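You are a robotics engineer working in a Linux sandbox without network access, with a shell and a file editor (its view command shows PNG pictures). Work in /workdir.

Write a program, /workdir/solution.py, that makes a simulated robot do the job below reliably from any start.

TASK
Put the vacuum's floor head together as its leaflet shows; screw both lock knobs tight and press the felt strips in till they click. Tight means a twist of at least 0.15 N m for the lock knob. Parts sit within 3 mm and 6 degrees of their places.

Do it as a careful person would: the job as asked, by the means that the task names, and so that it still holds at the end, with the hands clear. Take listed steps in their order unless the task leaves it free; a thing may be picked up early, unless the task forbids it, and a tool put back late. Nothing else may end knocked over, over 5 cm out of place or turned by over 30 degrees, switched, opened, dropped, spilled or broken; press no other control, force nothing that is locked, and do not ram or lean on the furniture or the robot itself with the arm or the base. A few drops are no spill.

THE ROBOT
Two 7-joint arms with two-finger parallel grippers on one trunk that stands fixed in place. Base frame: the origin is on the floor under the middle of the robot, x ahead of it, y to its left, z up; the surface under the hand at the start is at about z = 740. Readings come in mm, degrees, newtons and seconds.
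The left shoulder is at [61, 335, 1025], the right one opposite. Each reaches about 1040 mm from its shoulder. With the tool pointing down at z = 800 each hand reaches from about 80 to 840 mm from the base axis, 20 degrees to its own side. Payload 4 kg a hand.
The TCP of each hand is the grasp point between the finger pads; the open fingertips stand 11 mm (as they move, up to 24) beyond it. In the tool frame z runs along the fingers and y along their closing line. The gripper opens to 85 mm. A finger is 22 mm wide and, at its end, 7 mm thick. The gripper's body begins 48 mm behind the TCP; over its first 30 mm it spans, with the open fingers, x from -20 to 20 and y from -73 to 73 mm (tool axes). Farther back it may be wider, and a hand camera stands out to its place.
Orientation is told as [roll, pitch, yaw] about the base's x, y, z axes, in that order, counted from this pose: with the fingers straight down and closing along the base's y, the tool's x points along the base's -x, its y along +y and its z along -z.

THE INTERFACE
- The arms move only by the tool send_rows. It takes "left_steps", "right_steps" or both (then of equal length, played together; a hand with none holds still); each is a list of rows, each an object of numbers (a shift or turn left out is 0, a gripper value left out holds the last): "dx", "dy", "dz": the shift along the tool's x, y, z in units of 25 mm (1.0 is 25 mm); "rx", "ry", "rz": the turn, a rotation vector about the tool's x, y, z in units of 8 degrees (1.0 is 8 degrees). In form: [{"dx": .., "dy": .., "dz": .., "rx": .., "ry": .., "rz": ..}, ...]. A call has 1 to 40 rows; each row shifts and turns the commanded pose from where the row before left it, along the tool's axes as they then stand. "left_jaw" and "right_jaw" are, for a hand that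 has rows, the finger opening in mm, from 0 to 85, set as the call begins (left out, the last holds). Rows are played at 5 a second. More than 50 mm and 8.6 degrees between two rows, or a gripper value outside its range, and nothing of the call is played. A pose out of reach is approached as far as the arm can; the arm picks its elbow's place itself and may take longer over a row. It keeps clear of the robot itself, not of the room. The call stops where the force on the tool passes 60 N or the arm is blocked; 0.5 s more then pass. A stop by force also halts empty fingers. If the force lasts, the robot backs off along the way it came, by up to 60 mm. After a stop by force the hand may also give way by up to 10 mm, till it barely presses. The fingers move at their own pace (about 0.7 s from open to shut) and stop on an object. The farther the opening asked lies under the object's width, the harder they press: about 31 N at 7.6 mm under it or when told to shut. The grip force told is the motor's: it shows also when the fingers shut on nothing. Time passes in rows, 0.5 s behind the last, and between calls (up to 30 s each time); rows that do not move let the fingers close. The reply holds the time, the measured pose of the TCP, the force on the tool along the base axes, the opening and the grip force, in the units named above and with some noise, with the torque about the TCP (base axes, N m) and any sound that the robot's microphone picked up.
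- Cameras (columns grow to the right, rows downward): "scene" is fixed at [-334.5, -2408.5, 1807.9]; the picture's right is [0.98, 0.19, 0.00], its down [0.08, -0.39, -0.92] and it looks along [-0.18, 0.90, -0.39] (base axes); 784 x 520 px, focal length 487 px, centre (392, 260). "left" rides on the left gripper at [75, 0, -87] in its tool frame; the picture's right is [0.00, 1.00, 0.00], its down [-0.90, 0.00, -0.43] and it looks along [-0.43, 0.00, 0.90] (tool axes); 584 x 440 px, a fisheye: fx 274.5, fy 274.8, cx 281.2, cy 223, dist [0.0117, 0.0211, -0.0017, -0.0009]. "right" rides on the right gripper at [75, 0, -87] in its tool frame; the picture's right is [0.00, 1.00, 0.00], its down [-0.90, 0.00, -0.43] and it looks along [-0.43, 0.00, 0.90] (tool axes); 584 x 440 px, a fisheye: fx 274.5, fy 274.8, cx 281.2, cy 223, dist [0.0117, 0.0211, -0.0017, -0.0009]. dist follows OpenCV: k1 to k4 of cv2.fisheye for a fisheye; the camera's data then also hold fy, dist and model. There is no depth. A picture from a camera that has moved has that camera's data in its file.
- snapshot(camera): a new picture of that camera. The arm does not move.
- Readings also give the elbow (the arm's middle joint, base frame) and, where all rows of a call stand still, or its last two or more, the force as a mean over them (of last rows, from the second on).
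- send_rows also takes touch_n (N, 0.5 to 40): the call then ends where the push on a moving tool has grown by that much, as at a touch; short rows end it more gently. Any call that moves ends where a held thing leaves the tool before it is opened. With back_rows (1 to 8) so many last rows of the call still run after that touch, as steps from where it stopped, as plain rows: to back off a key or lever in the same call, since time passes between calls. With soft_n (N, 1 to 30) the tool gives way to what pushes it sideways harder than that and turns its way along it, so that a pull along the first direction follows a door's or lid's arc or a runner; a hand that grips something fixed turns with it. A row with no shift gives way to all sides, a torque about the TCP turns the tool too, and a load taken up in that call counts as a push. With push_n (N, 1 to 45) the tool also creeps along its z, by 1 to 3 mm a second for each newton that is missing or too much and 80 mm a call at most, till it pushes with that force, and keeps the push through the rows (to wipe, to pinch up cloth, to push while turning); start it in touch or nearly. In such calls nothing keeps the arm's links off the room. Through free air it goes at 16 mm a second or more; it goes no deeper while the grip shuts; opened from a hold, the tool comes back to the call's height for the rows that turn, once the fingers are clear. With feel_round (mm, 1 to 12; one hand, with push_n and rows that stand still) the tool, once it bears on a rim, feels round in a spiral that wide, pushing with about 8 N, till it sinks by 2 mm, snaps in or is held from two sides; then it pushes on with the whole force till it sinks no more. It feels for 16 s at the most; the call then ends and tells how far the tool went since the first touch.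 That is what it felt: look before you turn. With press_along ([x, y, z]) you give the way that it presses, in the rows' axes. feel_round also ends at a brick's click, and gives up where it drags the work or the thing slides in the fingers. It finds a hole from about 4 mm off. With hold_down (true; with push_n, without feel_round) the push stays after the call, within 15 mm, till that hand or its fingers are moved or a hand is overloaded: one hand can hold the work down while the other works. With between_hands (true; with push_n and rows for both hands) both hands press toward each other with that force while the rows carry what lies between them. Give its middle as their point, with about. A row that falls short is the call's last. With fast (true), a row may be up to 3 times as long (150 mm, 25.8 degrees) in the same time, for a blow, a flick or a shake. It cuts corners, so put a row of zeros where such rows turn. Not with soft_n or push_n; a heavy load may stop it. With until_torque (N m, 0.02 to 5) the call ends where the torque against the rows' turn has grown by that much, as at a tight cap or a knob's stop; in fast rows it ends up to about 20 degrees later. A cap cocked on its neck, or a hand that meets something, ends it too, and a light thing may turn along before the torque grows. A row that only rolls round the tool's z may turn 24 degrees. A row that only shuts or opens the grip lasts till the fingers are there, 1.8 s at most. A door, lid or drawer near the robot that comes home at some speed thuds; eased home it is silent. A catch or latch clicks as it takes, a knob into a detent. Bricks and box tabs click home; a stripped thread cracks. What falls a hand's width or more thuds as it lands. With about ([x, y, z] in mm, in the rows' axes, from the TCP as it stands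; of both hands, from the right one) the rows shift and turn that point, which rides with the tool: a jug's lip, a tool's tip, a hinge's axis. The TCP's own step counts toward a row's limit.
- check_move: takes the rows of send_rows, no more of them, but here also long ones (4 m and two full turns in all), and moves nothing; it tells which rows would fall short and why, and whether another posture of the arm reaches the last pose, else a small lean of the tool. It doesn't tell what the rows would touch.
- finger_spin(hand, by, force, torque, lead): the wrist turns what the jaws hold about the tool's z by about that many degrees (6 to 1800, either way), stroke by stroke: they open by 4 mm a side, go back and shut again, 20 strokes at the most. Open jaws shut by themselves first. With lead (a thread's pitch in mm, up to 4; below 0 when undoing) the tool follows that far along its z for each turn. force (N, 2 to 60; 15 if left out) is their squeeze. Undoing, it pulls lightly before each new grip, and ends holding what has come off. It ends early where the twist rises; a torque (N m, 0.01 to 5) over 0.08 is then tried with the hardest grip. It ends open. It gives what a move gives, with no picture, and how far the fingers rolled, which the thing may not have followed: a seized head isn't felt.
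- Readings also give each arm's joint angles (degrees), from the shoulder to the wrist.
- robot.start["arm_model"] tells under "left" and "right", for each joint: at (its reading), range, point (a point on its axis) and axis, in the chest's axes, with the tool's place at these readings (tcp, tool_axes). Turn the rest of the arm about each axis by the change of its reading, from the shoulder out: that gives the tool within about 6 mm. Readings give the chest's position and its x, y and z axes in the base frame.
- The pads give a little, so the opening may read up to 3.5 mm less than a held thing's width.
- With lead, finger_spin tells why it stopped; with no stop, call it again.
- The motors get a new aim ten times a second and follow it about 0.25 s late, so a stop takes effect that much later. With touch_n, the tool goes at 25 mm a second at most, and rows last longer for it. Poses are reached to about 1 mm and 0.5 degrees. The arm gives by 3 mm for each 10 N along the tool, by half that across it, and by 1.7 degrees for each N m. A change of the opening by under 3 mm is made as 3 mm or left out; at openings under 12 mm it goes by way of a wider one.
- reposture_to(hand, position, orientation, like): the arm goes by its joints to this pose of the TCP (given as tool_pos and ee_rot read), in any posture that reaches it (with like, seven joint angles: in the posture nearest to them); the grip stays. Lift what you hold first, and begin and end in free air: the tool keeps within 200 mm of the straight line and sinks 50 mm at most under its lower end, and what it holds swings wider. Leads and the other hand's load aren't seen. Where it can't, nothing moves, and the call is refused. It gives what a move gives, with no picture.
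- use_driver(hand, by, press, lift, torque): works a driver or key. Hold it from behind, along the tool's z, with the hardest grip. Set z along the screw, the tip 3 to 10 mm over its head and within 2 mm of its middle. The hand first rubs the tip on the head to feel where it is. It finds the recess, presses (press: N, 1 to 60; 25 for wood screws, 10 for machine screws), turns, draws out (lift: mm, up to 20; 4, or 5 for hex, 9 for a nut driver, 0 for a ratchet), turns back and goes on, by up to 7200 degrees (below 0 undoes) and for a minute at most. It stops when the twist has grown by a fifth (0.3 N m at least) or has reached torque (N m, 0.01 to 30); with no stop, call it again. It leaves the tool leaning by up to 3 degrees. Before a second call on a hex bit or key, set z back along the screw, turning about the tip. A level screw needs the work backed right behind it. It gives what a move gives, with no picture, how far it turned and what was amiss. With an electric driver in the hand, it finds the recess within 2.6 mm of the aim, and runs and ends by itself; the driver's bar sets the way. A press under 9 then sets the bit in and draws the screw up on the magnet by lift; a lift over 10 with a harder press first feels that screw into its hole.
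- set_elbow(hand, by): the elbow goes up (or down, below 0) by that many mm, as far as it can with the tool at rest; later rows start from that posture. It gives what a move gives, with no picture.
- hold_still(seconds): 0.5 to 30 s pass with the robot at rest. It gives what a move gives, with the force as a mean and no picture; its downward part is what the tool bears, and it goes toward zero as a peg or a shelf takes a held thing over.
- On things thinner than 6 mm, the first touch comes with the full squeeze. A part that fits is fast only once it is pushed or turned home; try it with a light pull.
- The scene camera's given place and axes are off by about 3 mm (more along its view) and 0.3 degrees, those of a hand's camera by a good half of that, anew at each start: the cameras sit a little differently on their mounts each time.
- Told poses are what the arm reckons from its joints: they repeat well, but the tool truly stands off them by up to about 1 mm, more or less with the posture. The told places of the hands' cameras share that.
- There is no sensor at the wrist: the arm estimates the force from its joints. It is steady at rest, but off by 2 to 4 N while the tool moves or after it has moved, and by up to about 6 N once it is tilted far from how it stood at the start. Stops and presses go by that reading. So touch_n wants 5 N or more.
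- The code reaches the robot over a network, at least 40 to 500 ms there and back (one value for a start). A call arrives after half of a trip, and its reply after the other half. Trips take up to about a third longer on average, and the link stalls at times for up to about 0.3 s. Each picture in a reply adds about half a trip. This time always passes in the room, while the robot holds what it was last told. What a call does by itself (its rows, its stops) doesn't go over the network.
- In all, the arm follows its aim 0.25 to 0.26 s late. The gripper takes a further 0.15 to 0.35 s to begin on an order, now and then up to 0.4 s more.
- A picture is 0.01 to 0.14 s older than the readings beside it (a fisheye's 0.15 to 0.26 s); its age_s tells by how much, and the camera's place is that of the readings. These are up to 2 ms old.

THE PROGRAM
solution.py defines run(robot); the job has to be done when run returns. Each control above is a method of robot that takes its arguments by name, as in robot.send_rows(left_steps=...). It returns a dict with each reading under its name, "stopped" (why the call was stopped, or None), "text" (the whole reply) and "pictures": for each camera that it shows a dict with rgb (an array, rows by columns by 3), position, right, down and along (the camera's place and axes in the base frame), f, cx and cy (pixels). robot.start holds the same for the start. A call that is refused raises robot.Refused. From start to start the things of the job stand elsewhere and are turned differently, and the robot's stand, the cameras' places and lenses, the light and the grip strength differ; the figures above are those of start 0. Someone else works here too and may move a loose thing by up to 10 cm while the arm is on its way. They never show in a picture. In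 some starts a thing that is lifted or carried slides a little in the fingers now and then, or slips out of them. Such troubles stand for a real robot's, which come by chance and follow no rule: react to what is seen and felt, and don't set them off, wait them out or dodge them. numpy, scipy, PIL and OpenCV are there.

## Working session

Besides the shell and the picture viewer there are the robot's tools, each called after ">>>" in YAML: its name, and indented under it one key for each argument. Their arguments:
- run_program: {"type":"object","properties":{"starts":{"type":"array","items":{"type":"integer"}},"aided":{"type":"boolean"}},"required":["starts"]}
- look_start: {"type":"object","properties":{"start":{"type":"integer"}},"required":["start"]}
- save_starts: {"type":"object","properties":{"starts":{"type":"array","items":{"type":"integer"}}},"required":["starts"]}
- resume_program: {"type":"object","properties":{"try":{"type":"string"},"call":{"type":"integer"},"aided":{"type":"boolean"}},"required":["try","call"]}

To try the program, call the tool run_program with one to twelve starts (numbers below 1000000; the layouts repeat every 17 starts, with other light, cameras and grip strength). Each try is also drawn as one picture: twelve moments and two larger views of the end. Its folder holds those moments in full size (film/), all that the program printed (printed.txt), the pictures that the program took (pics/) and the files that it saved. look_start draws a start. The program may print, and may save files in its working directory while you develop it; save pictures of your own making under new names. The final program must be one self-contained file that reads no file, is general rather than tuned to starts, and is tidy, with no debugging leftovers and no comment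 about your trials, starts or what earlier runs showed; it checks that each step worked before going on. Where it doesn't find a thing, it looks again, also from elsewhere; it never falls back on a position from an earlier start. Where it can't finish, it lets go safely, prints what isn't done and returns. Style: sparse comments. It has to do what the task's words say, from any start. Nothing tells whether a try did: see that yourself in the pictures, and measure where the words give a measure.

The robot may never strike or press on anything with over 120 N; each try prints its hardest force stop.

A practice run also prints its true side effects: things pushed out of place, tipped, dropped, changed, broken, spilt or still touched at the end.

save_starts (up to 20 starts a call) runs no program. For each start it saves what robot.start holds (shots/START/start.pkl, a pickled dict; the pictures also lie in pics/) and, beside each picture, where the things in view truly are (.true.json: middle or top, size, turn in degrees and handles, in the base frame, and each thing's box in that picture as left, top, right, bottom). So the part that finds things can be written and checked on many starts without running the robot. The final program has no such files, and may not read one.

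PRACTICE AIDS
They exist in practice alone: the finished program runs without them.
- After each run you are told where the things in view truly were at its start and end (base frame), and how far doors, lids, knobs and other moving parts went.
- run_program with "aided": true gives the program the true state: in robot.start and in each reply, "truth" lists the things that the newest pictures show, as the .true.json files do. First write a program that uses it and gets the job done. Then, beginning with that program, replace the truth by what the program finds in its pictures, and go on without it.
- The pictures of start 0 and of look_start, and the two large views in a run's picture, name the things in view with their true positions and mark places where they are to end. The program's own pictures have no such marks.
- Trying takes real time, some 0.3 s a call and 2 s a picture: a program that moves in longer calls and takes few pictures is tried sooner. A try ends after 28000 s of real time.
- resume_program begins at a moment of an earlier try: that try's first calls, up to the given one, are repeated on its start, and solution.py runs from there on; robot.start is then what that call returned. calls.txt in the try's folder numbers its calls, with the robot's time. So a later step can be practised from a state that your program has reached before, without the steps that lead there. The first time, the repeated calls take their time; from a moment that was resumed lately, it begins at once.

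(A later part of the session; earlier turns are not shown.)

```bash
cd /workdir/dev; wc -l src/*.py; cat build.py; cat src/10_geometry.py src/20_shapes.py
```

```text
  106 src/10_geometry.py
  271 src/20_shapes.py
   44 src/25_colours.py
  227 src/30_view.py
  195 src/40_find.py
  180 src/50_arm.py
  107 src/60_grips.py
  593 src/70_job.py
 1723 total
import sys, glob
parts=sorted(glob.glob('/workdir/dev/src/[0-9]*.py'))
txt=''.join(open(p).read() for p in parts).rstrip()+'\n'
open('/workdir/dev/sol.py','w').write(txt)
for extra in sys.argv[1:]: txt+='\n\n'+open(extra).read()
open('/workdir/solution.py','w').write(txt)
"""Puts the vacuum's floor head together in the order of its leaflet.

The hand cameras are calibrated on the shell. Each part is then found by its colours and edges, gripped,
measured in the hand together with its seat, let down by touch and checked. Units: mm, degrees, N.
"""
import itertools
import re
from collections import namedtuple
from functools import cached_property, lru_cache

import cv2
import numpy as np
from scipy.spatial import cKDTree
from scipy.spatial.transform import Rotation

X, Y, Z = np.eye(3)
norm = np.linalg.norm


class Trouble(Exception):
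    """A step did not work out."""


class Failure(Exception):
    """The job cannot go on."""


# Poses, as 4 x 4 matrices

def frame(axes=np.eye(3), origin=(0, 0, 0)):
    pose = np.eye(4)
    pose[:3, :3], pose[:3, 3] = axes, origin
    return pose


def shift(x=0, y=0, z=0):
    return frame(origin=(x, y, z))


def twist(v):
    return frame(Rotation.from_rotvec(v[3:], degrees=True).as_matrix(), v[:3])


def untwist(pose):
    return np.r_[pose[:3, 3], Rotation.from_matrix(pose[:3, :3]).as_rotvec(degrees=True)]


def turn(axis, degrees):
    return twist(np.r_[0, 0, 0, np.asarray(axis) * degrees])


def inv(pose):
    return frame(pose[:3, :3].T, -pose[:3, :3].T @ pose[:3, 3])


def apply(pose, points):
    origin = pose[:3, 3] if pose.ndim == 2 else pose[:, None, :3, 3]
    return np.asarray(points) @ pose[..., :3, :3].swapaxes(-1, -2) + origin


def turned(pose, rotation):
    """The pose turned about its own origin by a rotation given in base axes."""
    return frame(rotation[:3, :3] @ pose[:3, :3], pose[:3, 3])


def unit(v):
    return v / (norm(v, axis=-1, keepdims=True) + 1e-12)


def angle(a, b):
    return np.degrees(np.arccos(np.clip(unit(a) @ unit(b), -1, 1)))


def swing(a, b):
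    """The shortest turn from direction a to direction b."""
    return turn(unit(np.cross(a, b)), angle(a, b))


def wrap(degrees):
    return (degrees + 180) % 360 - 180


def heading(v):
    return np.degrees(np.arctan2(v[1], v[0]))


def yaw_of(pose):
    return heading(pose[:3, 0])


def level(pose):
    return frame(turn(Z, yaw_of(pose))[:3, :3], pose[:3, 3])


DOWN = turn(Y, 180)


def tool_pose(position, yaw, lean=(0, 0, 0)):
    return twist(np.r_[position, lean]) @ turn(Z, yaw) @ DOWN


def yaw_and_lean(tool):
    lean = swing(-Z, tool[:3, 2])
    return yaw_of(inv(lean) @ tool @ DOWN), untwist(lean)[3:]


# Shapes, made of boxes and rods

def spread_directions(n):
    z, t = 1 - (2 * np.arange(n) + 1) / n, np.arange(n) * np.pi * (3 - 5 ** 0.5)
    return np.c_[np.sqrt(1 - z * z) * np.cos(t), np.sqrt(1 - z * z) * np.sin(t), z]


DIRECTIONS = spread_directions(120)
Solid = namedtuple('Solid', 'lo hi axis colour sharp')


def box(xs, ys, zs, colour=None, sharp=True):
    ends = np.sort(np.array([xs, ys, zs], float))
    return Solid(ends[:, 0], ends[:, 1], -1, colour, sharp)


def rod(axis, middle, radius, ends, colour=None, sharp=True):
    spans = [(c - radius, c + radius) for c in middle]
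    spans.insert(axis, ends)
    return box(*spans, colour, sharp)._replace(axis=axis)


def span(middle, half):
    return middle - half, middle + half


def fence(x, y, a, b, wall, zs, colour, sharp=True):
    return [solid for s in (-1, 1) for solid in (
        box(span(x, a + wall), (y + s * b, y + s * (b + wall)), zs, colour, sharp),
        box((x + s * a, x + s * (a + wall)), span(y, b), zs, colour, sharp))]


def forks(x, y, apart, size, slot, zs, colour):
    """Two slotted posts that carry an axle; zs are their foot, the slot's floor and their top."""
    solids = []
    for ys in (span(y - apart, size[1]), span(y + apart, size[1])):
        solids.append(box(span(x, size[0]), ys, zs[:2], colour))
        solids += [box((x + s * slot, x + s * size[0]), ys, zs[1:], colour) for s in (-1, 1)]
    return solids


class Shape:
    def __init__(self, solids, step=2.0):
        self.solids, self.step = solids, step
        lo, hi = np.array([s.lo for s in solids]), np.array([s.hi for s in solids])
        self.middles, self.halves = (lo + hi) / 2, (hi - lo) / 2
        axes = np.array([s.axis for s in solids])
        self.rods = axes >= 0
        self.across = (np.arange(3) != axes[:, None]) & self.rods[:, None]
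        self.lo, self.hi = lo.min(0), hi.max(0)
        self.middle, self.radius = (self.lo + self.hi) / 2, norm(self.hi - self.lo) / 2
        self.corners = (self.middles[:, None] + self.halves[:, None] * list(itertools.product((-1, 1), repeat=3))).reshape(-1, 3)
        self.edge_points, self.edge_ways = self._creases()
        self.skin, self.normals, self.areas, self.colours = self._skin()
        self.surface = np.vstack([self.skin, self.edge_points])

    def distance(self, points):
        offset = np.abs(points[:, None] - self.middles)
        q = offset - self.halves
        if self.rods.any():
            radial = norm(offset * self.across, axis=2) - (self.halves * self.across).max(1)
            q = np.where(self.across, radial[..., None], q)
        outer = np.maximum(q, 0) ** 2 * np.where(self.across, 0.5, 1)
        return (np.sqrt(outer.sum(2)) + np.minimum(q.max(2), 0)).min(1)

    def hides(self, eye, points):
        """Which of the points lie behind the shape, seen from the eye."""
        halves = np.maximum(self.halves - 0.05, 0.01)
        o = (eye - self.middles) / halves
        d = (points - eye)[:, None] / halves
        d = np.where(np.abs(d) < 1e-9, 1e-9, d)
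        near, far = ((-np.sign(d) - o) / d).max(2), ((np.sign(d) - o) / d).min(2)
        r = self.rods
        if r.any():
            dr, origin = d[:, r] * self.across[r], o[r] * self.across[r]
            a, b = (dr * dr).sum(2), (dr * origin).sum(2)
            square = b * b - a * ((origin * origin).sum(1) - 1)
            root = np.sqrt(np.maximum(square, 0))
            near[:, r] = np.maximum(near[:, r], (-b - root) / a)
            far[:, r] = np.where(square > 0, np.minimum(far[:, r], (root - b) / a), -1)
        return ((near < far) & (far > 0) & (near < 0.999)).any(1)

    def edges(self, eye):
        """Points and directions of the creases and outlines that the eye sees."""
        points, ways = [self.edge_points], [self.edge_ways]
        for solid, middle, half in zip(self.solids, self.middles, self.halves):
            if solid.axis < 0 or not solid.sharp:
                continue
            along, radius = np.eye(3)[solid.axis], half[solid.axis - 1]
            sight = (eye - middle) * (1 - along)
            cos = radius / max(norm(sight), 1e-6)
            if cos < 0.9:
                line = middle + self._ticks(half[solid.axis])[:, None] * along
                for s in (-1, 1):
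                    out = cos * unit(sight) + s * np.sqrt(1 - cos * cos) * np.cross(along, unit(sight))
                    points.append(line + radius * out)
                    ways.append(np.tile(along, (len(line), 1)))
        points, ways = np.vstack(points), np.vstack(ways)
        seen = ~self.hides(eye, points)
        return points[seen], ways[seen]

    def _pick(self, total):
        return np.random.default_rng(0).permutation(total)[:900 if self.radius > 100 else 260]

    def _seen(self, points):
        return np.array([~self.hides(self.middle + 2000 * way, points) for way in DIRECTIONS])

    @cached_property
    def skin_sample(self):
        """Some skin points with normal, area and colour, and from which of the DIRECTIONS each one is seen."""
        pick = self._pick(len(self.skin))
        points, normals = self.skin[pick], self.normals[pick]
        seen = self._seen(points + 0.5 * normals) | (DIRECTIONS @ normals.T < 0.15)
        return points, normals, self.areas[pick] * len(self.skin) / len(pick), self.colours[pick], seen

    @cached_property
    def edge_sample(self):
        pick = self._pick(len(self.edge_points))
        length = self.step * len(self.edge_points) / len(pick)
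        return self.edge_points[pick], self.edge_ways[pick], length * self._seen(self.edge_points[pick])

    def _ticks(self, half, step=None):
        n = max(1, round(2 * half / (step or self.step)))
        return ((np.arange(n) + 0.5) / n * 2 - 1) * half

    def _ring(self, axis, radius, step):
        t = np.linspace(0, 2 * np.pi, max(8, int(2 * np.pi * radius / step)), endpoint=False)[:, None]
        return np.cos(t) * np.eye(3)[axis - 2] + np.sin(t) * np.eye(3)[axis - 1]

    def _creases(self):
        points, ways, sides = [np.empty((0, 3))], [np.empty((0, 3))], [np.empty((0, 3))]
        for solid, middle, half in zip(self.solids, self.middles, self.halves):
            if solid.sharp and solid.axis < 0:
                for k, p, q in itertools.product(range(3), (-1, 1), (-1, 1)):
                    a, b, c = np.eye(3)[[k, k - 2, k - 1]]
                    points.append(middle + (p * b + q * c) * half + self._ticks(half[k])[:, None] * a)
                    ways.append(np.tile(a, (len(points[-1]), 1)))
                    sides.append(np.tile(b, (len(points[-1]), 1)))
            elif solid.sharp:
                a, radius = np.eye(3)[solid.axis], half[solid.axis - 1]
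                ring = self._ring(solid.axis, radius, self.step)
                for end in (-1, 1):
                    points.append(middle + end * a * half + radius * ring)
                    ways.append(np.cross(a, ring))
                    sides.append(ring)
        points, ways, sides = np.vstack(points), np.vstack(ways), np.vstack(sides)
        filled = sum(self.distance(points + 0.15 * (p * sides + q * np.cross(ways, sides))) < 0
                     for p in (-1, 1) for q in (-1, 1))
        return points[filled % 2 == 1], ways[filled % 2 == 1]

    def _skin(self):
        step = 1.5 * self.step
        points, normals, areas, colours = [], [], [], []

        def add(p, n, area, colour):
            points.append(p)
            normals.append(np.broadcast_to(n, p.shape))
            areas.extend([area] * len(p))
            colours.extend([colour or ''] * len(p))

        for solid, middle, half in zip(self.solids, self.middles, self.halves):
            for k in range(3) if solid.axis < 0 else [solid.axis]:
                a, b, c = np.eye(3)[[k, k - 2, k - 1]]
                u, v = np.meshgrid(self._ticks(half[k - 2], step), self._ticks(half[k - 1], step))
                face = u.reshape(-1, 1) * b + v.reshape(-1, 1) * c
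                area = 4 * half[k - 2] * half[k - 1] / len(face)
                if solid.axis >= 0:
                    radius = half[k - 1]
                    face = face[norm(face, axis=1) < radius]
                    ring, ticks = self._ring(k, radius, step), self._ticks(half[k], step)
                    for t in ticks:
                        add(middle + t * a + radius * ring, ring,
                            4 * np.pi * radius * half[k] / len(ring) / len(ticks), solid.colour)
                for end in (-1, 1):
                    add(middle + end * a * half + face, end * a, area, solid.colour)
        points, normals = np.vstack(points), np.vstack(normals)
        outer = self.distance(points + 0.2 * normals) > 0
        return points[outer], normals[outer], np.array(areas)[outer], np.array(colours)[outer]


Body = namedtuple('Body', 'shape pose')


def tip_depth(gap):
    """How far the fingertips stand beyond the TCP; they swing forward as they shut."""
    return np.sqrt(57.15 ** 2 - (min(gap, 85) / 2 - 5.35) ** 2) - 32.4


@lru_cache(maxsize=None)
def gripper(gap):
    h, tip = gap / 2, tip_depth(gap)
    solids = [box((-20, 20), (-40, 40), (-78, -50)), box((-40, 40), (-45, 45), (-200, -78)),
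              box((40, 100), (-25, 25), (-135, -85))]
    for s in (-1, 1):
        solids += [box((-11, 11), (s * h, s * (h + 7.2)), (tip - 38, tip)),
                   box((-7.5, 7.5), (s * (h + 7.2), s * (h + 12.8)), (tip - 38, tip - 5.5)),
                   box((-16, 16), (s * (h + 1), s * (h + 20)), (tip - 44, tip - 38)),
                   box((-18, 18), (s * h, s * (h + 32)), (tip - 56, tip - 44)),
                   box((-19.5, 19.5), (s * min(h, 20), s * max(h + 32, h / 2 + 50)), (tip - 75, tip - 56)),
                   box((-19.5, 19.5), (s * 10, s * 73), (-95, tip - 75))]
    return Shape([solid._replace(sharp=False) for solid in solids], step=12)


def shell_shape():
    """Origin under the middle of the box, x toward the neck, z up."""
    c = 'purple'
    solids = fence(0, 0, 61.1, 122.2, 2.85, (0.8, 39.7), c) + [box((-61.1, 61.1), (-122.2, 122.2), (0.8, 4), c)]
    solids += fence(33, 0, 24.5, 19.5, 3, (4, 9), c, False) + fence(25, -62, 13.4, 20.4, 2.5, (4, 21.5), c, False)
    solids += [box((11.6, 38.4), (-82.4, -41.6), (4, 16.5), c, False),
               box((63.95, 117.5), (-21.8, 21.8), (0.8, 39.2), c), box((63.95, 117.5), (-51.8, 51.8), (0.8, 4), c),
               rod(0, (0, 21), 16, (117.5, 146), 'grey', False)]
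    solids += forks(6.6, -94, 5.24, (5.85, 1.8), 2.9, (4, 24.3, 29.7), c)
    for s in (-1, 1):
        solids += fence(-18, s * 110, 11.45, 6.45, 2.3, (4, 15.6), c)
        solids += forks(-50, s * 70, 12.6, (5.8, 2.05), 2.65, (4, 34.6, 39.6), c)
        solids += forks(90, s * 38, 9.85, (6.7, 2.15), 3.5, (4, 31.7, 35.4), c)
        solids += [rod(2, (48, s * 100), 7.1, (4, 40), c), rod(2, (48, s * 100), 3.05, (40, 52.8), 'grey')]
    return Shape(solids, step=4)


def plate_shape():
    c, zs = 'grey', (0, 3)
    solids = [box(xs, ys, zs, c) for xs, ys in (
        ((-1.1, 64), (-125.2, 125.2)), ((-39.25, -35), (-125.2, 125.2)), ((-64, -61.1), (-125.2, 125.2)),
        ((-61.1, -39.25), (-58.65, 58.65)), ((64, 118), (-29.75, 29.75)))]
    solids.append(box((13.2, 20.6), (-13.7, 13.7), (3, 12), c))
    for s in (-1, 1):
        solids += [box(xs, (s * ys[0], s * ys[1]), zs, c) for xs, ys in (
            ((-35, -1.1), (86.7, 125.2)), ((-61.1, -39.25), (81.5, 125.2)), ((64, 118), (46.5, 52.1)),
            ((114.9, 118), (29.75, 46.5)), ((64, 65.3), (29.75, 46.5)))]
        solids += fence(17, s * 58, 6.3, 30.3, 2, (3, 5), c, False) + [rod(2, (48, s * 100), 3, (3, 3.2), 'black')]
    return Shape(solids, step=4)


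SHELL, PLATE = shell_shape(), plate_shape()
CLOSED_SHELL = Shape(SHELL.solids + [s._replace(lo=s.lo + 40 * Z, hi=s.hi + 40 * Z) for s in PLATE.solids], step=4)
THROAT = Shape([box((-23.9, 23.9), (s * 16.2, s * 18.9), (0, 34.8), 'teal') for s in (-1, 1)] + [
    box((-23.9, 23.9), (-16.2, 16.2), (0, 3), 'teal'), box((0, 23.9), (-16.2, 16.2), (32.3, 34.8), 'teal'),
    box((21, 22), (-16.2, 16.2), (3, 32.3), 'teal', False)])
MOTOR = Shape([box((-12.4, 12.4), (-19.6, 16.7), (0.7, 19.3), 'steel'),
               box((-12.6, 12.6), (16.7, 19.6), (0.4, 19.6), 'black'),
               rod(1, (0, 10), 1.2, (-29.2, -19.6), 'steel', False), rod(1, (0, 10), 5.2, (-35.2, -29.2), 'brass')])
BLOCK = Shape([box((-11, 11), (-6, 6), (0, 19.6), 'white')] + [
    box((s * 3.5, s * 11), (-6, 6), (19.6, 34.9), 'white') for s in (-1, 1)], step=1.5)
IDLER = Shape([rod(1, (0, 0), 11.4, (-2.85, 2.85), 'orange'), rod(1, (0, 0), 2, (-7.3, 7.3), 'steel', False)], step=1.2)
ROLLER = Shape([rod(1, (0, 0), 9.7, (-9.85, 9.85), 'yellow'), rod(1, (0, 0), 2, (-14.8, 14.8), 'steel', False)],
               step=1.5)
WHEEL = Shape([rod(1, (0, 0), 23.7, (-6.6, 6.6), 'black'), rod(1, (0, 0), 15.2, (-6.85, 6.85), 'grey'),
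               rod(1, (0, 0), 2.9, (-12.2, 12.2), 'steel', False)])
BRUSH = Shape([rod(1, (0, 0), 13.7, (-84.3, 96.3), 'brush'), rod(1, (0, 0), 2.9, (-117, 117), 'steel'),
               rod(1, (0, 0), 11, (-97.3, -91), 'white'), rod(1, (0, 0), 5.75, (-91, 103.3), 'white')], step=2.5)
BRISTLES = Shape([rod(1, (0, 0), 18, (-84.3, 96.3))] + BRUSH.solids[1:], step=2.5)
KNOB = Shape([rod(2, (0, 0), 12.55, (0.2, 11.6), 'blue'), rod(2, (0, 0), 3, (0, 11.8), 'black')], step=1.5)
FELT = Shape([box((-5.75, 5.75), (-29.7, 29.7), (6.3, 9.3), 'red'), box((-5.8, 5.8), (-29.8, 29.8), (0, 6.3), 'dark')])


def board_shape():
    """The board with its mat and cradles, in the frame of the shell as it first lies."""
    c = 'wood'
    solids = [box((-160, 175), (-410, 410), (-11, -2), c), box((-71, 126), (-131, 131), (-2, 0), 'mat')]
    solids += forks(118, -278, 108, (8, 4), 3.5, (-2, 19, 25), c) + forks(-117, -330, 5.4, (6, 2), 2.6, (-2, 16, 21), c)
    for y in (-195, -260):
        solids += forks(-117, y, 12.6, (6, 2), 2.6, (-2, 16, 21), c) + forks(-37, y, 10, (7, 2.2), 3.5, (-2, 22, 28), c)
    return Shape(solids, step=8)


BOARD = board_shape()
TABLE = Shape([box((-200, 500), (-600, 600), (-40, -11), 'green', False)], step=200)
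LEAFLET = Shape([box((185 + 20 * k, 420), (-280, 280), (-11, 4 + 15 * k), sharp=False) for k in range(10)], step=100)
```

```bash
cd /workdir/dev; cat src/25_colours.py src/30_view.py
```

```text
# Colours as Gaussian mixtures over tints less the board's tint: weight, mean and whitening matrix

COLOURS = {
    'wood': [(0.85, 0.00, -0.01, -0.06, 37.4, 11.8, 22.8, 0.6, -1.8, 3.4),
             (0.12, 0.03, -0.07, -0.45, 30.1, 11.3, 10.4, 0.9, -2.3, 2.1),
             (0.028, 0.08, -0.07, -1.10, 20.8, 1.0, 12.4, -0.1, -0.5, 2.5)],
    'green': [(0.74, -0.42, 0.12, -0.36, 22.0, -4.0, 30.5, -1.1, -1.4, 4.0),
              (0.26, -0.47, 0.10, -0.70, 14.5, -9.4, 19.3, -1.0, -2.1, 2.4)],
    'mat': [(1, -0.20, 0.31, -1.05, 32.1, 4.0, 30.8, -0.6, 0.6, 3.1)],
    'grey': [(0.72, -0.16, 0.29, -0.32, 33.6, 12.6, 24.8, 0.5, -1.0, 3.0),
             (0.28, -0.03, 0.13, -0.71, 20.6, 6.9, 4.9, -0.4, -0.8, 2.7)],
    'purple': [(0.71, 0.28, 1.02, -0.60, 24.4, -13.9, 4.8, -0.4, 1.9, 2.3),
               (0.29, 0.32, 1.08, -1.17, 14.3, -5.7, 4.4, -1.3, 0.8, 2.0)],
    'teal': [(0.61, -1.01, 0.27, -0.84, 3.1, 1.0, 29.8, -0.7, -0.3, 1.5),
             (0.39, -0.79, 0.14, -0.89, 4.5, 15.5, 13.3, -1.1, -1.4, 2.8)],
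    'steel': [(0.64, -0.15, 0.28, -0.11, 38.2, 13.2, 30.5, 0.2, -0.2, 2.5),
              (0.36, 0.00, 0.00, -0.58, 23.2, 8.0, 8.1, 0.3, -0.9, 3.1)],
    'black': [(0.77, -0.06, 0.21, -1.60, 19.2, 10.7, 8.9, 0.2, -0.4, 2.1),
              (0.23, 0.18, 0.00, -1.42, 7.1, 0.5, 5.6, 0.3, 0.1, 1.7)],
    'brass': [(1, 0.14, -0.92, -0.32, 15.2, 2.4, 2.1, 1.9, -0.7, 2.8)],
    'white': [(0.85, -0.12, 0.21, 0.00, 33.3, 15.4, 23.7, 0.3, -2.1, 2.7),
              (0.15, -0.03, 0.10, -0.77, 19.0, 8.3, 15.6, -0.4, 0.4, 2.0)],
    'orange': [(0.56, 0.47, -0.66, -0.13, 19.7, 5.1, 4.5, 2.5, -1.1, 3.2),
               (0.44, 0.26, -0.27, -0.58, 10.0, 7.9, 4.4, 0.2, -1.0, 2.8)],
    'yellow': [(0.74, 0.04, -1.09, 0.05, 31.6, 2.1, 3.6, 2.1, -1.3, 4.0),
               (0.26, 0.09, -0.55, -0.47, 22.2, 2.1, 2.2, 2.0, -0.5, 3.2)],
    'blue': [(0.83, -0.63, 0.80, -0.02, 11.3, 20.2, 11.0, 0.0, 1.4, 3.9),
             (0.17, -0.27, 0.61, -0.89, 14.3, 10.0, 4.7, 1.3, 0.0, 2.4)],
    'red': [(0.88, 1.00, 0.23, -0.15, 4.7, 4.2, 21.8, 1.4, 0.1, 3.5),
            (0.12, 0.44, 0.17, -0.94, 4.3, 2.5, 8.2, 0.1, -0.7, 1.6)],
    'brush': [(0.62, -0.11, 0.27, -1.21, 26.9, 1.6, 27.7, 0.3, 0.6, 1.6),
              (0.22, 0.66, 0.23, -0.68, 3.9, 13.2, 21.8, -0.9, 1.0, 2.0),
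              (0.16, -0.01, 0.20, -1.70, 9.6, 2.9, 11.1, -0.7, -0.6, 2.9)],
    'dark': [(0.4, -0.11, 0.27, -1.15, 22.0, 1.6, 20.0, 0.3, 0.6, 2.2),
             (0.3, -0.06, 0.21, -1.60, 19.2, 10.7, 8.9, 0.2, -0.4, 2.1),
             (0.3, -0.12, 0.27, -0.50, 22.0, 6.0, 18.0, 0.3, -0.6, 2.5)],
    'bright': [(0.5, -0.15, 0.28, -0.11, 38.2, 13.2, 30.5, 0.2, -0.2, 2.5),
               (0.5, -0.12, 0.21, 0.00, 33.3, 15.4, 23.7, 0.3, -2.1, 2.7)],
}
BLENDS = {'brush', 'dark', 'bright'}
ALIKE = [('white', 'steel', 'grey', 'mat', 'dark', 'brush'), ('white', 'steel', 'grey', 'bright'), ('brass', 'yellow'),
         ('brass', 'orange'), ('black', 'mat', 'dark', 'brush'), ('brush', 'red')]


# Pictures

def tints(rgb):
    """Per pixel: red over green, blue over green and brightness, as logarithms."""
    v = np.log(cv2.GaussianBlur(rgb.astype(np.float32), (0, 0), 0.7) + 6)
    return np.dstack([v[..., 0] - v[..., 1], v[..., 2] - v[..., 1], v.max(2)])


def wood_tint(rgb):
    """The board's tint in a picture: it tells the camera's colour cast and exposure."""
    v = tints(rgb)[::3, ::3].reshape(-1, 3)
    v = v[v[:, 2] > 4.3]
    tint = np.array([0.19, -0.33, 5.1])
    for reach in (0.14, 0.1, 0.07, 0.07):
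        near = v[norm(v[:, :2] - tint[:2], axis=1) < reach]
        if len(near) > 100:
            tint = np.median(near, axis=0)
    return tint


def likelihood(v, mixture):
    total = np.float32(1e-5)
    for weight, *values in mixture:
        whiten = np.zeros((3, 3), np.float32)
        whiten[np.tril_indices(3)] = values[3:]
        w = cv2.transform(v, np.c_[whiten.T, -whiten.T @ values[:3]])
        total = total + weight * np.prod(np.diag(whiten)) * np.exp(cv2.transform(w * w, np.full((1, 3), -0.5)))
    return total


def lookup(image, uv):
    uv = uv.astype(np.float32)
    return cv2.remap(image, uv[..., 0], uv[..., 1], cv2.INTER_LINEAR, borderMode=cv2.BORDER_REPLICATE)


def camera_pose(picture):
    axes = np.stack([picture['right'], picture['down'], picture['along']], 1)
    return frame(Rotation.from_matrix(axes).as_matrix(), picture['position'])


class View:
    """A hand camera's picture, with the poses of camera and tool."""

    def __init__(self, picture, told, tool, gap, mount, wood):
        self.rgb, self.told, self.tool, self.gap, self.wood = picture['rgb'], told, tool, gap, wood
        self.set_mount(mount)
        self.focal = np.float32([picture['f'], picture['fy']])
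        self.centre = np.float32([picture['cx'], picture['cy']]) - 0.5
        self.dist = np.float32(picture['dist'])
        self.shades = (self.rgb.astype(np.float32) / 128 + 0.03) ** 0.65 * 160
        self.open = self._unobstructed()
        self._odds = {}

    def set_mount(self, mount):
        self.pose = self.told @ mount
        self.eye = self.pose[:3, 3]

    def _stretch(self, theta):
        t, k = theta * theta, self.dist
        return 1 + t * (k[0] + t * (k[1] + t * (k[2] + t * k[3])))

    def project(self, points):
        p = np.float32(np.asarray(points) - self.eye) @ np.float32(self.pose[:3, :3])
        r = np.hypot(p[..., 0], p[..., 1]) + 1e-9
        theta = np.minimum(np.arctan2(r, p[..., 2]), 1.5)
        return self.centre + self.focal * p[..., :2] * (theta * self._stretch(theta) / r)[..., None]

    def rays(self, uv):
        q = (np.asarray(uv) - self.centre) / self.focal
        r = norm(q, axis=-1, keepdims=True) + 1e-9
        theta = r
        for _ in range(5):
            theta = r / self._stretch(theta)
        return np.concatenate([q / r * np.sin(theta), np.cos(theta)], -1) @ self.pose[:3, :3].T

    @cached_property
    def coarse_rays(self):
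        """The rays of every second pixel, in the camera's axes."""
        return self.rays(np.dstack(np.meshgrid(*(np.arange(0, n, 2) for n in self.open.shape[::-1])))) @ self.pose[:3, :3]

    def at_height(self, uv, z):
        rays = self.rays(uv)
        return self.eye + rays * (z - self.eye[2]) / np.minimum(rays[..., 2:], -0.05)

    def _unobstructed(self):
        mask = np.zeros(self.rgb.shape[:2], np.uint8)
        cv2.circle(mask, tuple(int(c) for c in self.centre), 288, 1, -1)
        mask[:4], mask[-4:], mask[:, :4], mask[:, -4:] = 0, 0, 0, 0
        hand = gripper(round(self.gap))
        corners = np.array(list(itertools.product((-1, 0, 1), repeat=3)))
        for middle, half in zip(hand.middles[3:], hand.halves[3:]):
            uv = self.project(apply(self.tool, middle + corners * (half + 0.4)))
            cv2.fillConvexPoly(mask, cv2.convexHull(np.round(uv).astype(np.int32)), 0)
        mask[int(self.project(apply(self.tool, (0, 0, -42)))[1]):] = 0
        return mask

    def pixels(self, uv):
        height, width = self.open.shape
        return (np.clip(uv[..., 1] + 0.5, 0, height - 1).astype(int),
                np.clip(uv[..., 0] + 0.5, 0, width - 1).astype(int))

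    def shows(self, points):
        return self.open[self.pixels(self.project(points))] > 0

    def hidden(self, points, bodies):
        out = np.zeros(len(points), bool)
        for shape, pose in bodies:
            back = inv(pose)
            eye, local = apply(back, self.eye), apply(back, points)
            near = norm(np.cross(unit(local - eye), shape.middle - eye), axis=1) < shape.radius
            if near.any():
                out[near] |= shape.hides(eye, local[near])
        return out

    def edges(self, body, others=()):
        """The body's visible edge points: place, pixel, normal in the picture and px per mm across the edge."""
        points, ways = body.shape.edges(apply(inv(body.pose), self.eye))
        points, ways = apply(body.pose, points), ways @ body.pose[:3, :3].T
        across = np.cross(unit(points - self.eye), ways)
        keep = (norm(across, axis=1) > 0.2) & self.shows(points) & ~self.hidden(points, others)
        points, ways, across = points[keep], ways[keep], across[keep]
        uv = self.project(points)
        normals = unit(self.project(points + 0.1 * ways) - uv)[:, ::-1] * (1, -1)
        gain = ((self.project(points + 0.1 * unit(across)) - uv) * normals).sum(1) * 10
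        return points, uv, normals, unit(across) * gain[:, None], norm(across, axis=1)

    def edge_offsets(self, uv, normals, spread):
        """Distance to the likeliest edge in the picture along each normal, and how clear that edge is."""
        reach = max(2.0, 2.5 * spread)
        steps = np.arange(-reach - 1, reach + 1.01, 0.5)
        line = uv[:, None] + steps[:, None] * normals[:, None]
        beside = normals[:, None, ::-1] * (1.5, -1.5)
        profile = sum(lookup(self.shades, line + k * beside) for k in (-1, 0, 1)) / 3
        slope = norm(profile[:, 2:] - profile[:, :-2], axis=2)
        inner, steps = slope[:, 1:-1], steps[2:-2]
        peaks = (inner >= slope[:, 2:]) & (inner > slope[:, :-2])
        merit = peaks * np.minimum(inner, 25) * np.exp(-0.5 * (steps / spread / 1.5) ** 2)
        rows, best = np.arange(len(uv)), merit.argmax(1)
        a, b, c = (slope[rows, best + k] for k in range(3))
        clear = (merit.max(1) > 0) * np.clip((b - 3) / 10, 0, 1)
        return np.where(clear > 0, steps[best] + 0.25 * (a - c) / np.minimum(a - 2 * b + c, -1e-6), 0), clear

    @cached_property
    def grain(self):
        """Per pixel, the edges nearby as a complex number: their clearness, at twice their angle."""
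        smooth = cv2.GaussianBlur(self.shades, (0, 0), 0.8)
        way = cv2.Sobel(smooth, -1, 0, 1, scale=1 / 8) - 1j * cv2.Sobel(smooth, -1, 1, 0, scale=1 / 8)
        way = (way * way).sum(2).astype(np.complex64)
        size = np.sqrt(np.abs(way)) + 1e-3
        way *= np.clip((size - 1) / 4, 0, 1) / size / cv2.dilate(size, np.ones((3, 3))) * self.open
        return cv2.GaussianBlur(way.real, (0, 0), 1) + 1j * cv2.GaussianBlur(way.imag, (0, 0), 1)

    def odds(self, name):
        """Per pixel, from -1 to 1: is it this colour rather than another?"""
        if not self._odds:
            v = (tints(self.rgb) - self.wood).astype(np.float32)
            fits = {colour: likelihood(v, mixture) for colour, mixture in COLOURS.items()}
            for colour, own in fits.items():
                alike = {c for group in ALIKE if colour in group for c in group} | {colour}
                rival = np.max([f for c, f in fits.items() if c not in alike | BLENDS], axis=0)
                self._odds[colour] = (np.tanh(np.log(own / (rival + 0.01)) / 3) * self.open * 127).astype(np.int8)
        return self._odds[name] / np.float32(127)


def edge_terms(view, body, others, spread):
    """What a picture says about a body: points, px per mm, misses in px, weights and the share borne out."""
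    points, uv, normals, gain, length = view.edges(body, others)
    if len(points) < 4:
        return points, gain, length * 0, length * 0, np.array([0, 1e-6])
    offsets, clear = view.edge_offsets(uv, normals, spread)
    weights = length * clear / (1 + (offsets / spread / 0.7) ** 2) * min(0.7, 150 / len(points)) / spread ** 2
    return points, gain, offsets, weights, np.array([length @ (clear * np.exp(-0.8 * offsets ** 2)), length.sum()])


def levers(points, gain, about):
    """Pixels per mm and per degree of a motion in the frame `about`."""
    axes = about[:3, :3]
    return np.c_[gain @ axes, np.cross(points - about[:3, 3], gain) @ axes * np.pi / 180]


def fit(body, views, others=(), slack=(5, 5, 5, 10, 10, 10), spreads=(3, 2, 1.4, 1, 0.8), about=None, start=None):
    """Moves the body until its edges lie on the pictures' edges.

    slack says how far it may be from the given pose, in the frame `about`. Returns the pose and the share of
    its edges that the pictures bear out.
    """
    shape, given = body
    about = given @ shift(*shape.middle) if about is None else about
    prior = 1 / np.square(slack, dtype=float)
    v = np.zeros(6) if start is None else untwist(inv(about) @ start @ inv(given) @ about)
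    pose, borne = about @ twist(v) @ inv(about) @ given, np.ones(2)
    for spread in spreads:
        matrix, vector, borne = np.diag(prior), -prior * v, np.zeros(2)
        for view in views:
            points, gain, offsets, weights, share = edge_terms(view, Body(shape, pose), others, spread)
            rows = levers(points, gain, about @ shift(*v[:3]))
            matrix += rows.T @ (rows * weights[:, None])
            vector += rows.T @ (weights * offsets)
            borne += share
        step = np.linalg.solve(matrix, vector)
        v = np.r_[v[:3] + step[:3], untwist(turn(step[3:], 1) @ turn(v[3:], 1))[3:]]
        pose = about @ twist(v) @ inv(about) @ given
    return pose, borne[0] / borne[1]


def calibrate(views, shell, height_slack=5):
    """Finds the shell's pose together with how the camera truly sits on the hand."""
    slack = np.r_[20, 20, height_slack, 0.15, 0.15, 10, 2, 2, 2, 0.2, 0.2, 0.2,
                  np.tile(np.repeat([0.25, 0.05], 3), len(views))]
    prior, v = 1 / slack ** 2, np.zeros(len(slack))
    for spread in (5, 4, 4, 3, 3, 2.5, 2.5, 2, 2, 1.5, 1.5, 1.2, 1, 0.8, 0.8):
        matrix, vector, borne = np.diag(prior), -prior * v, np.zeros(2)
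        pose = shell @ twist(v[:6])
        for k, view in enumerate(views):
            own = slice(12 + 6 * k, 18 + 6 * k)
            view.set_mount(twist(v[6:12] + v[own]))
            points, gain, offsets, weights, share = edge_terms(view, Body(SHELL, pose), (), spread)
            rows = np.zeros((len(points), len(v)))
            rows[:, :6] = levers(points, gain, pose)
            rows[:, 6:12] = rows[:, own] = -levers(points, gain, view.pose)
            matrix += rows.T @ (rows * weights[:, None])
            vector += rows.T @ (weights * offsets)
            borne += share
        v += np.linalg.solve(matrix, vector)
    return shell @ twist(v[:6]), twist(v[6:12]), borne[0] / borne[1]
```

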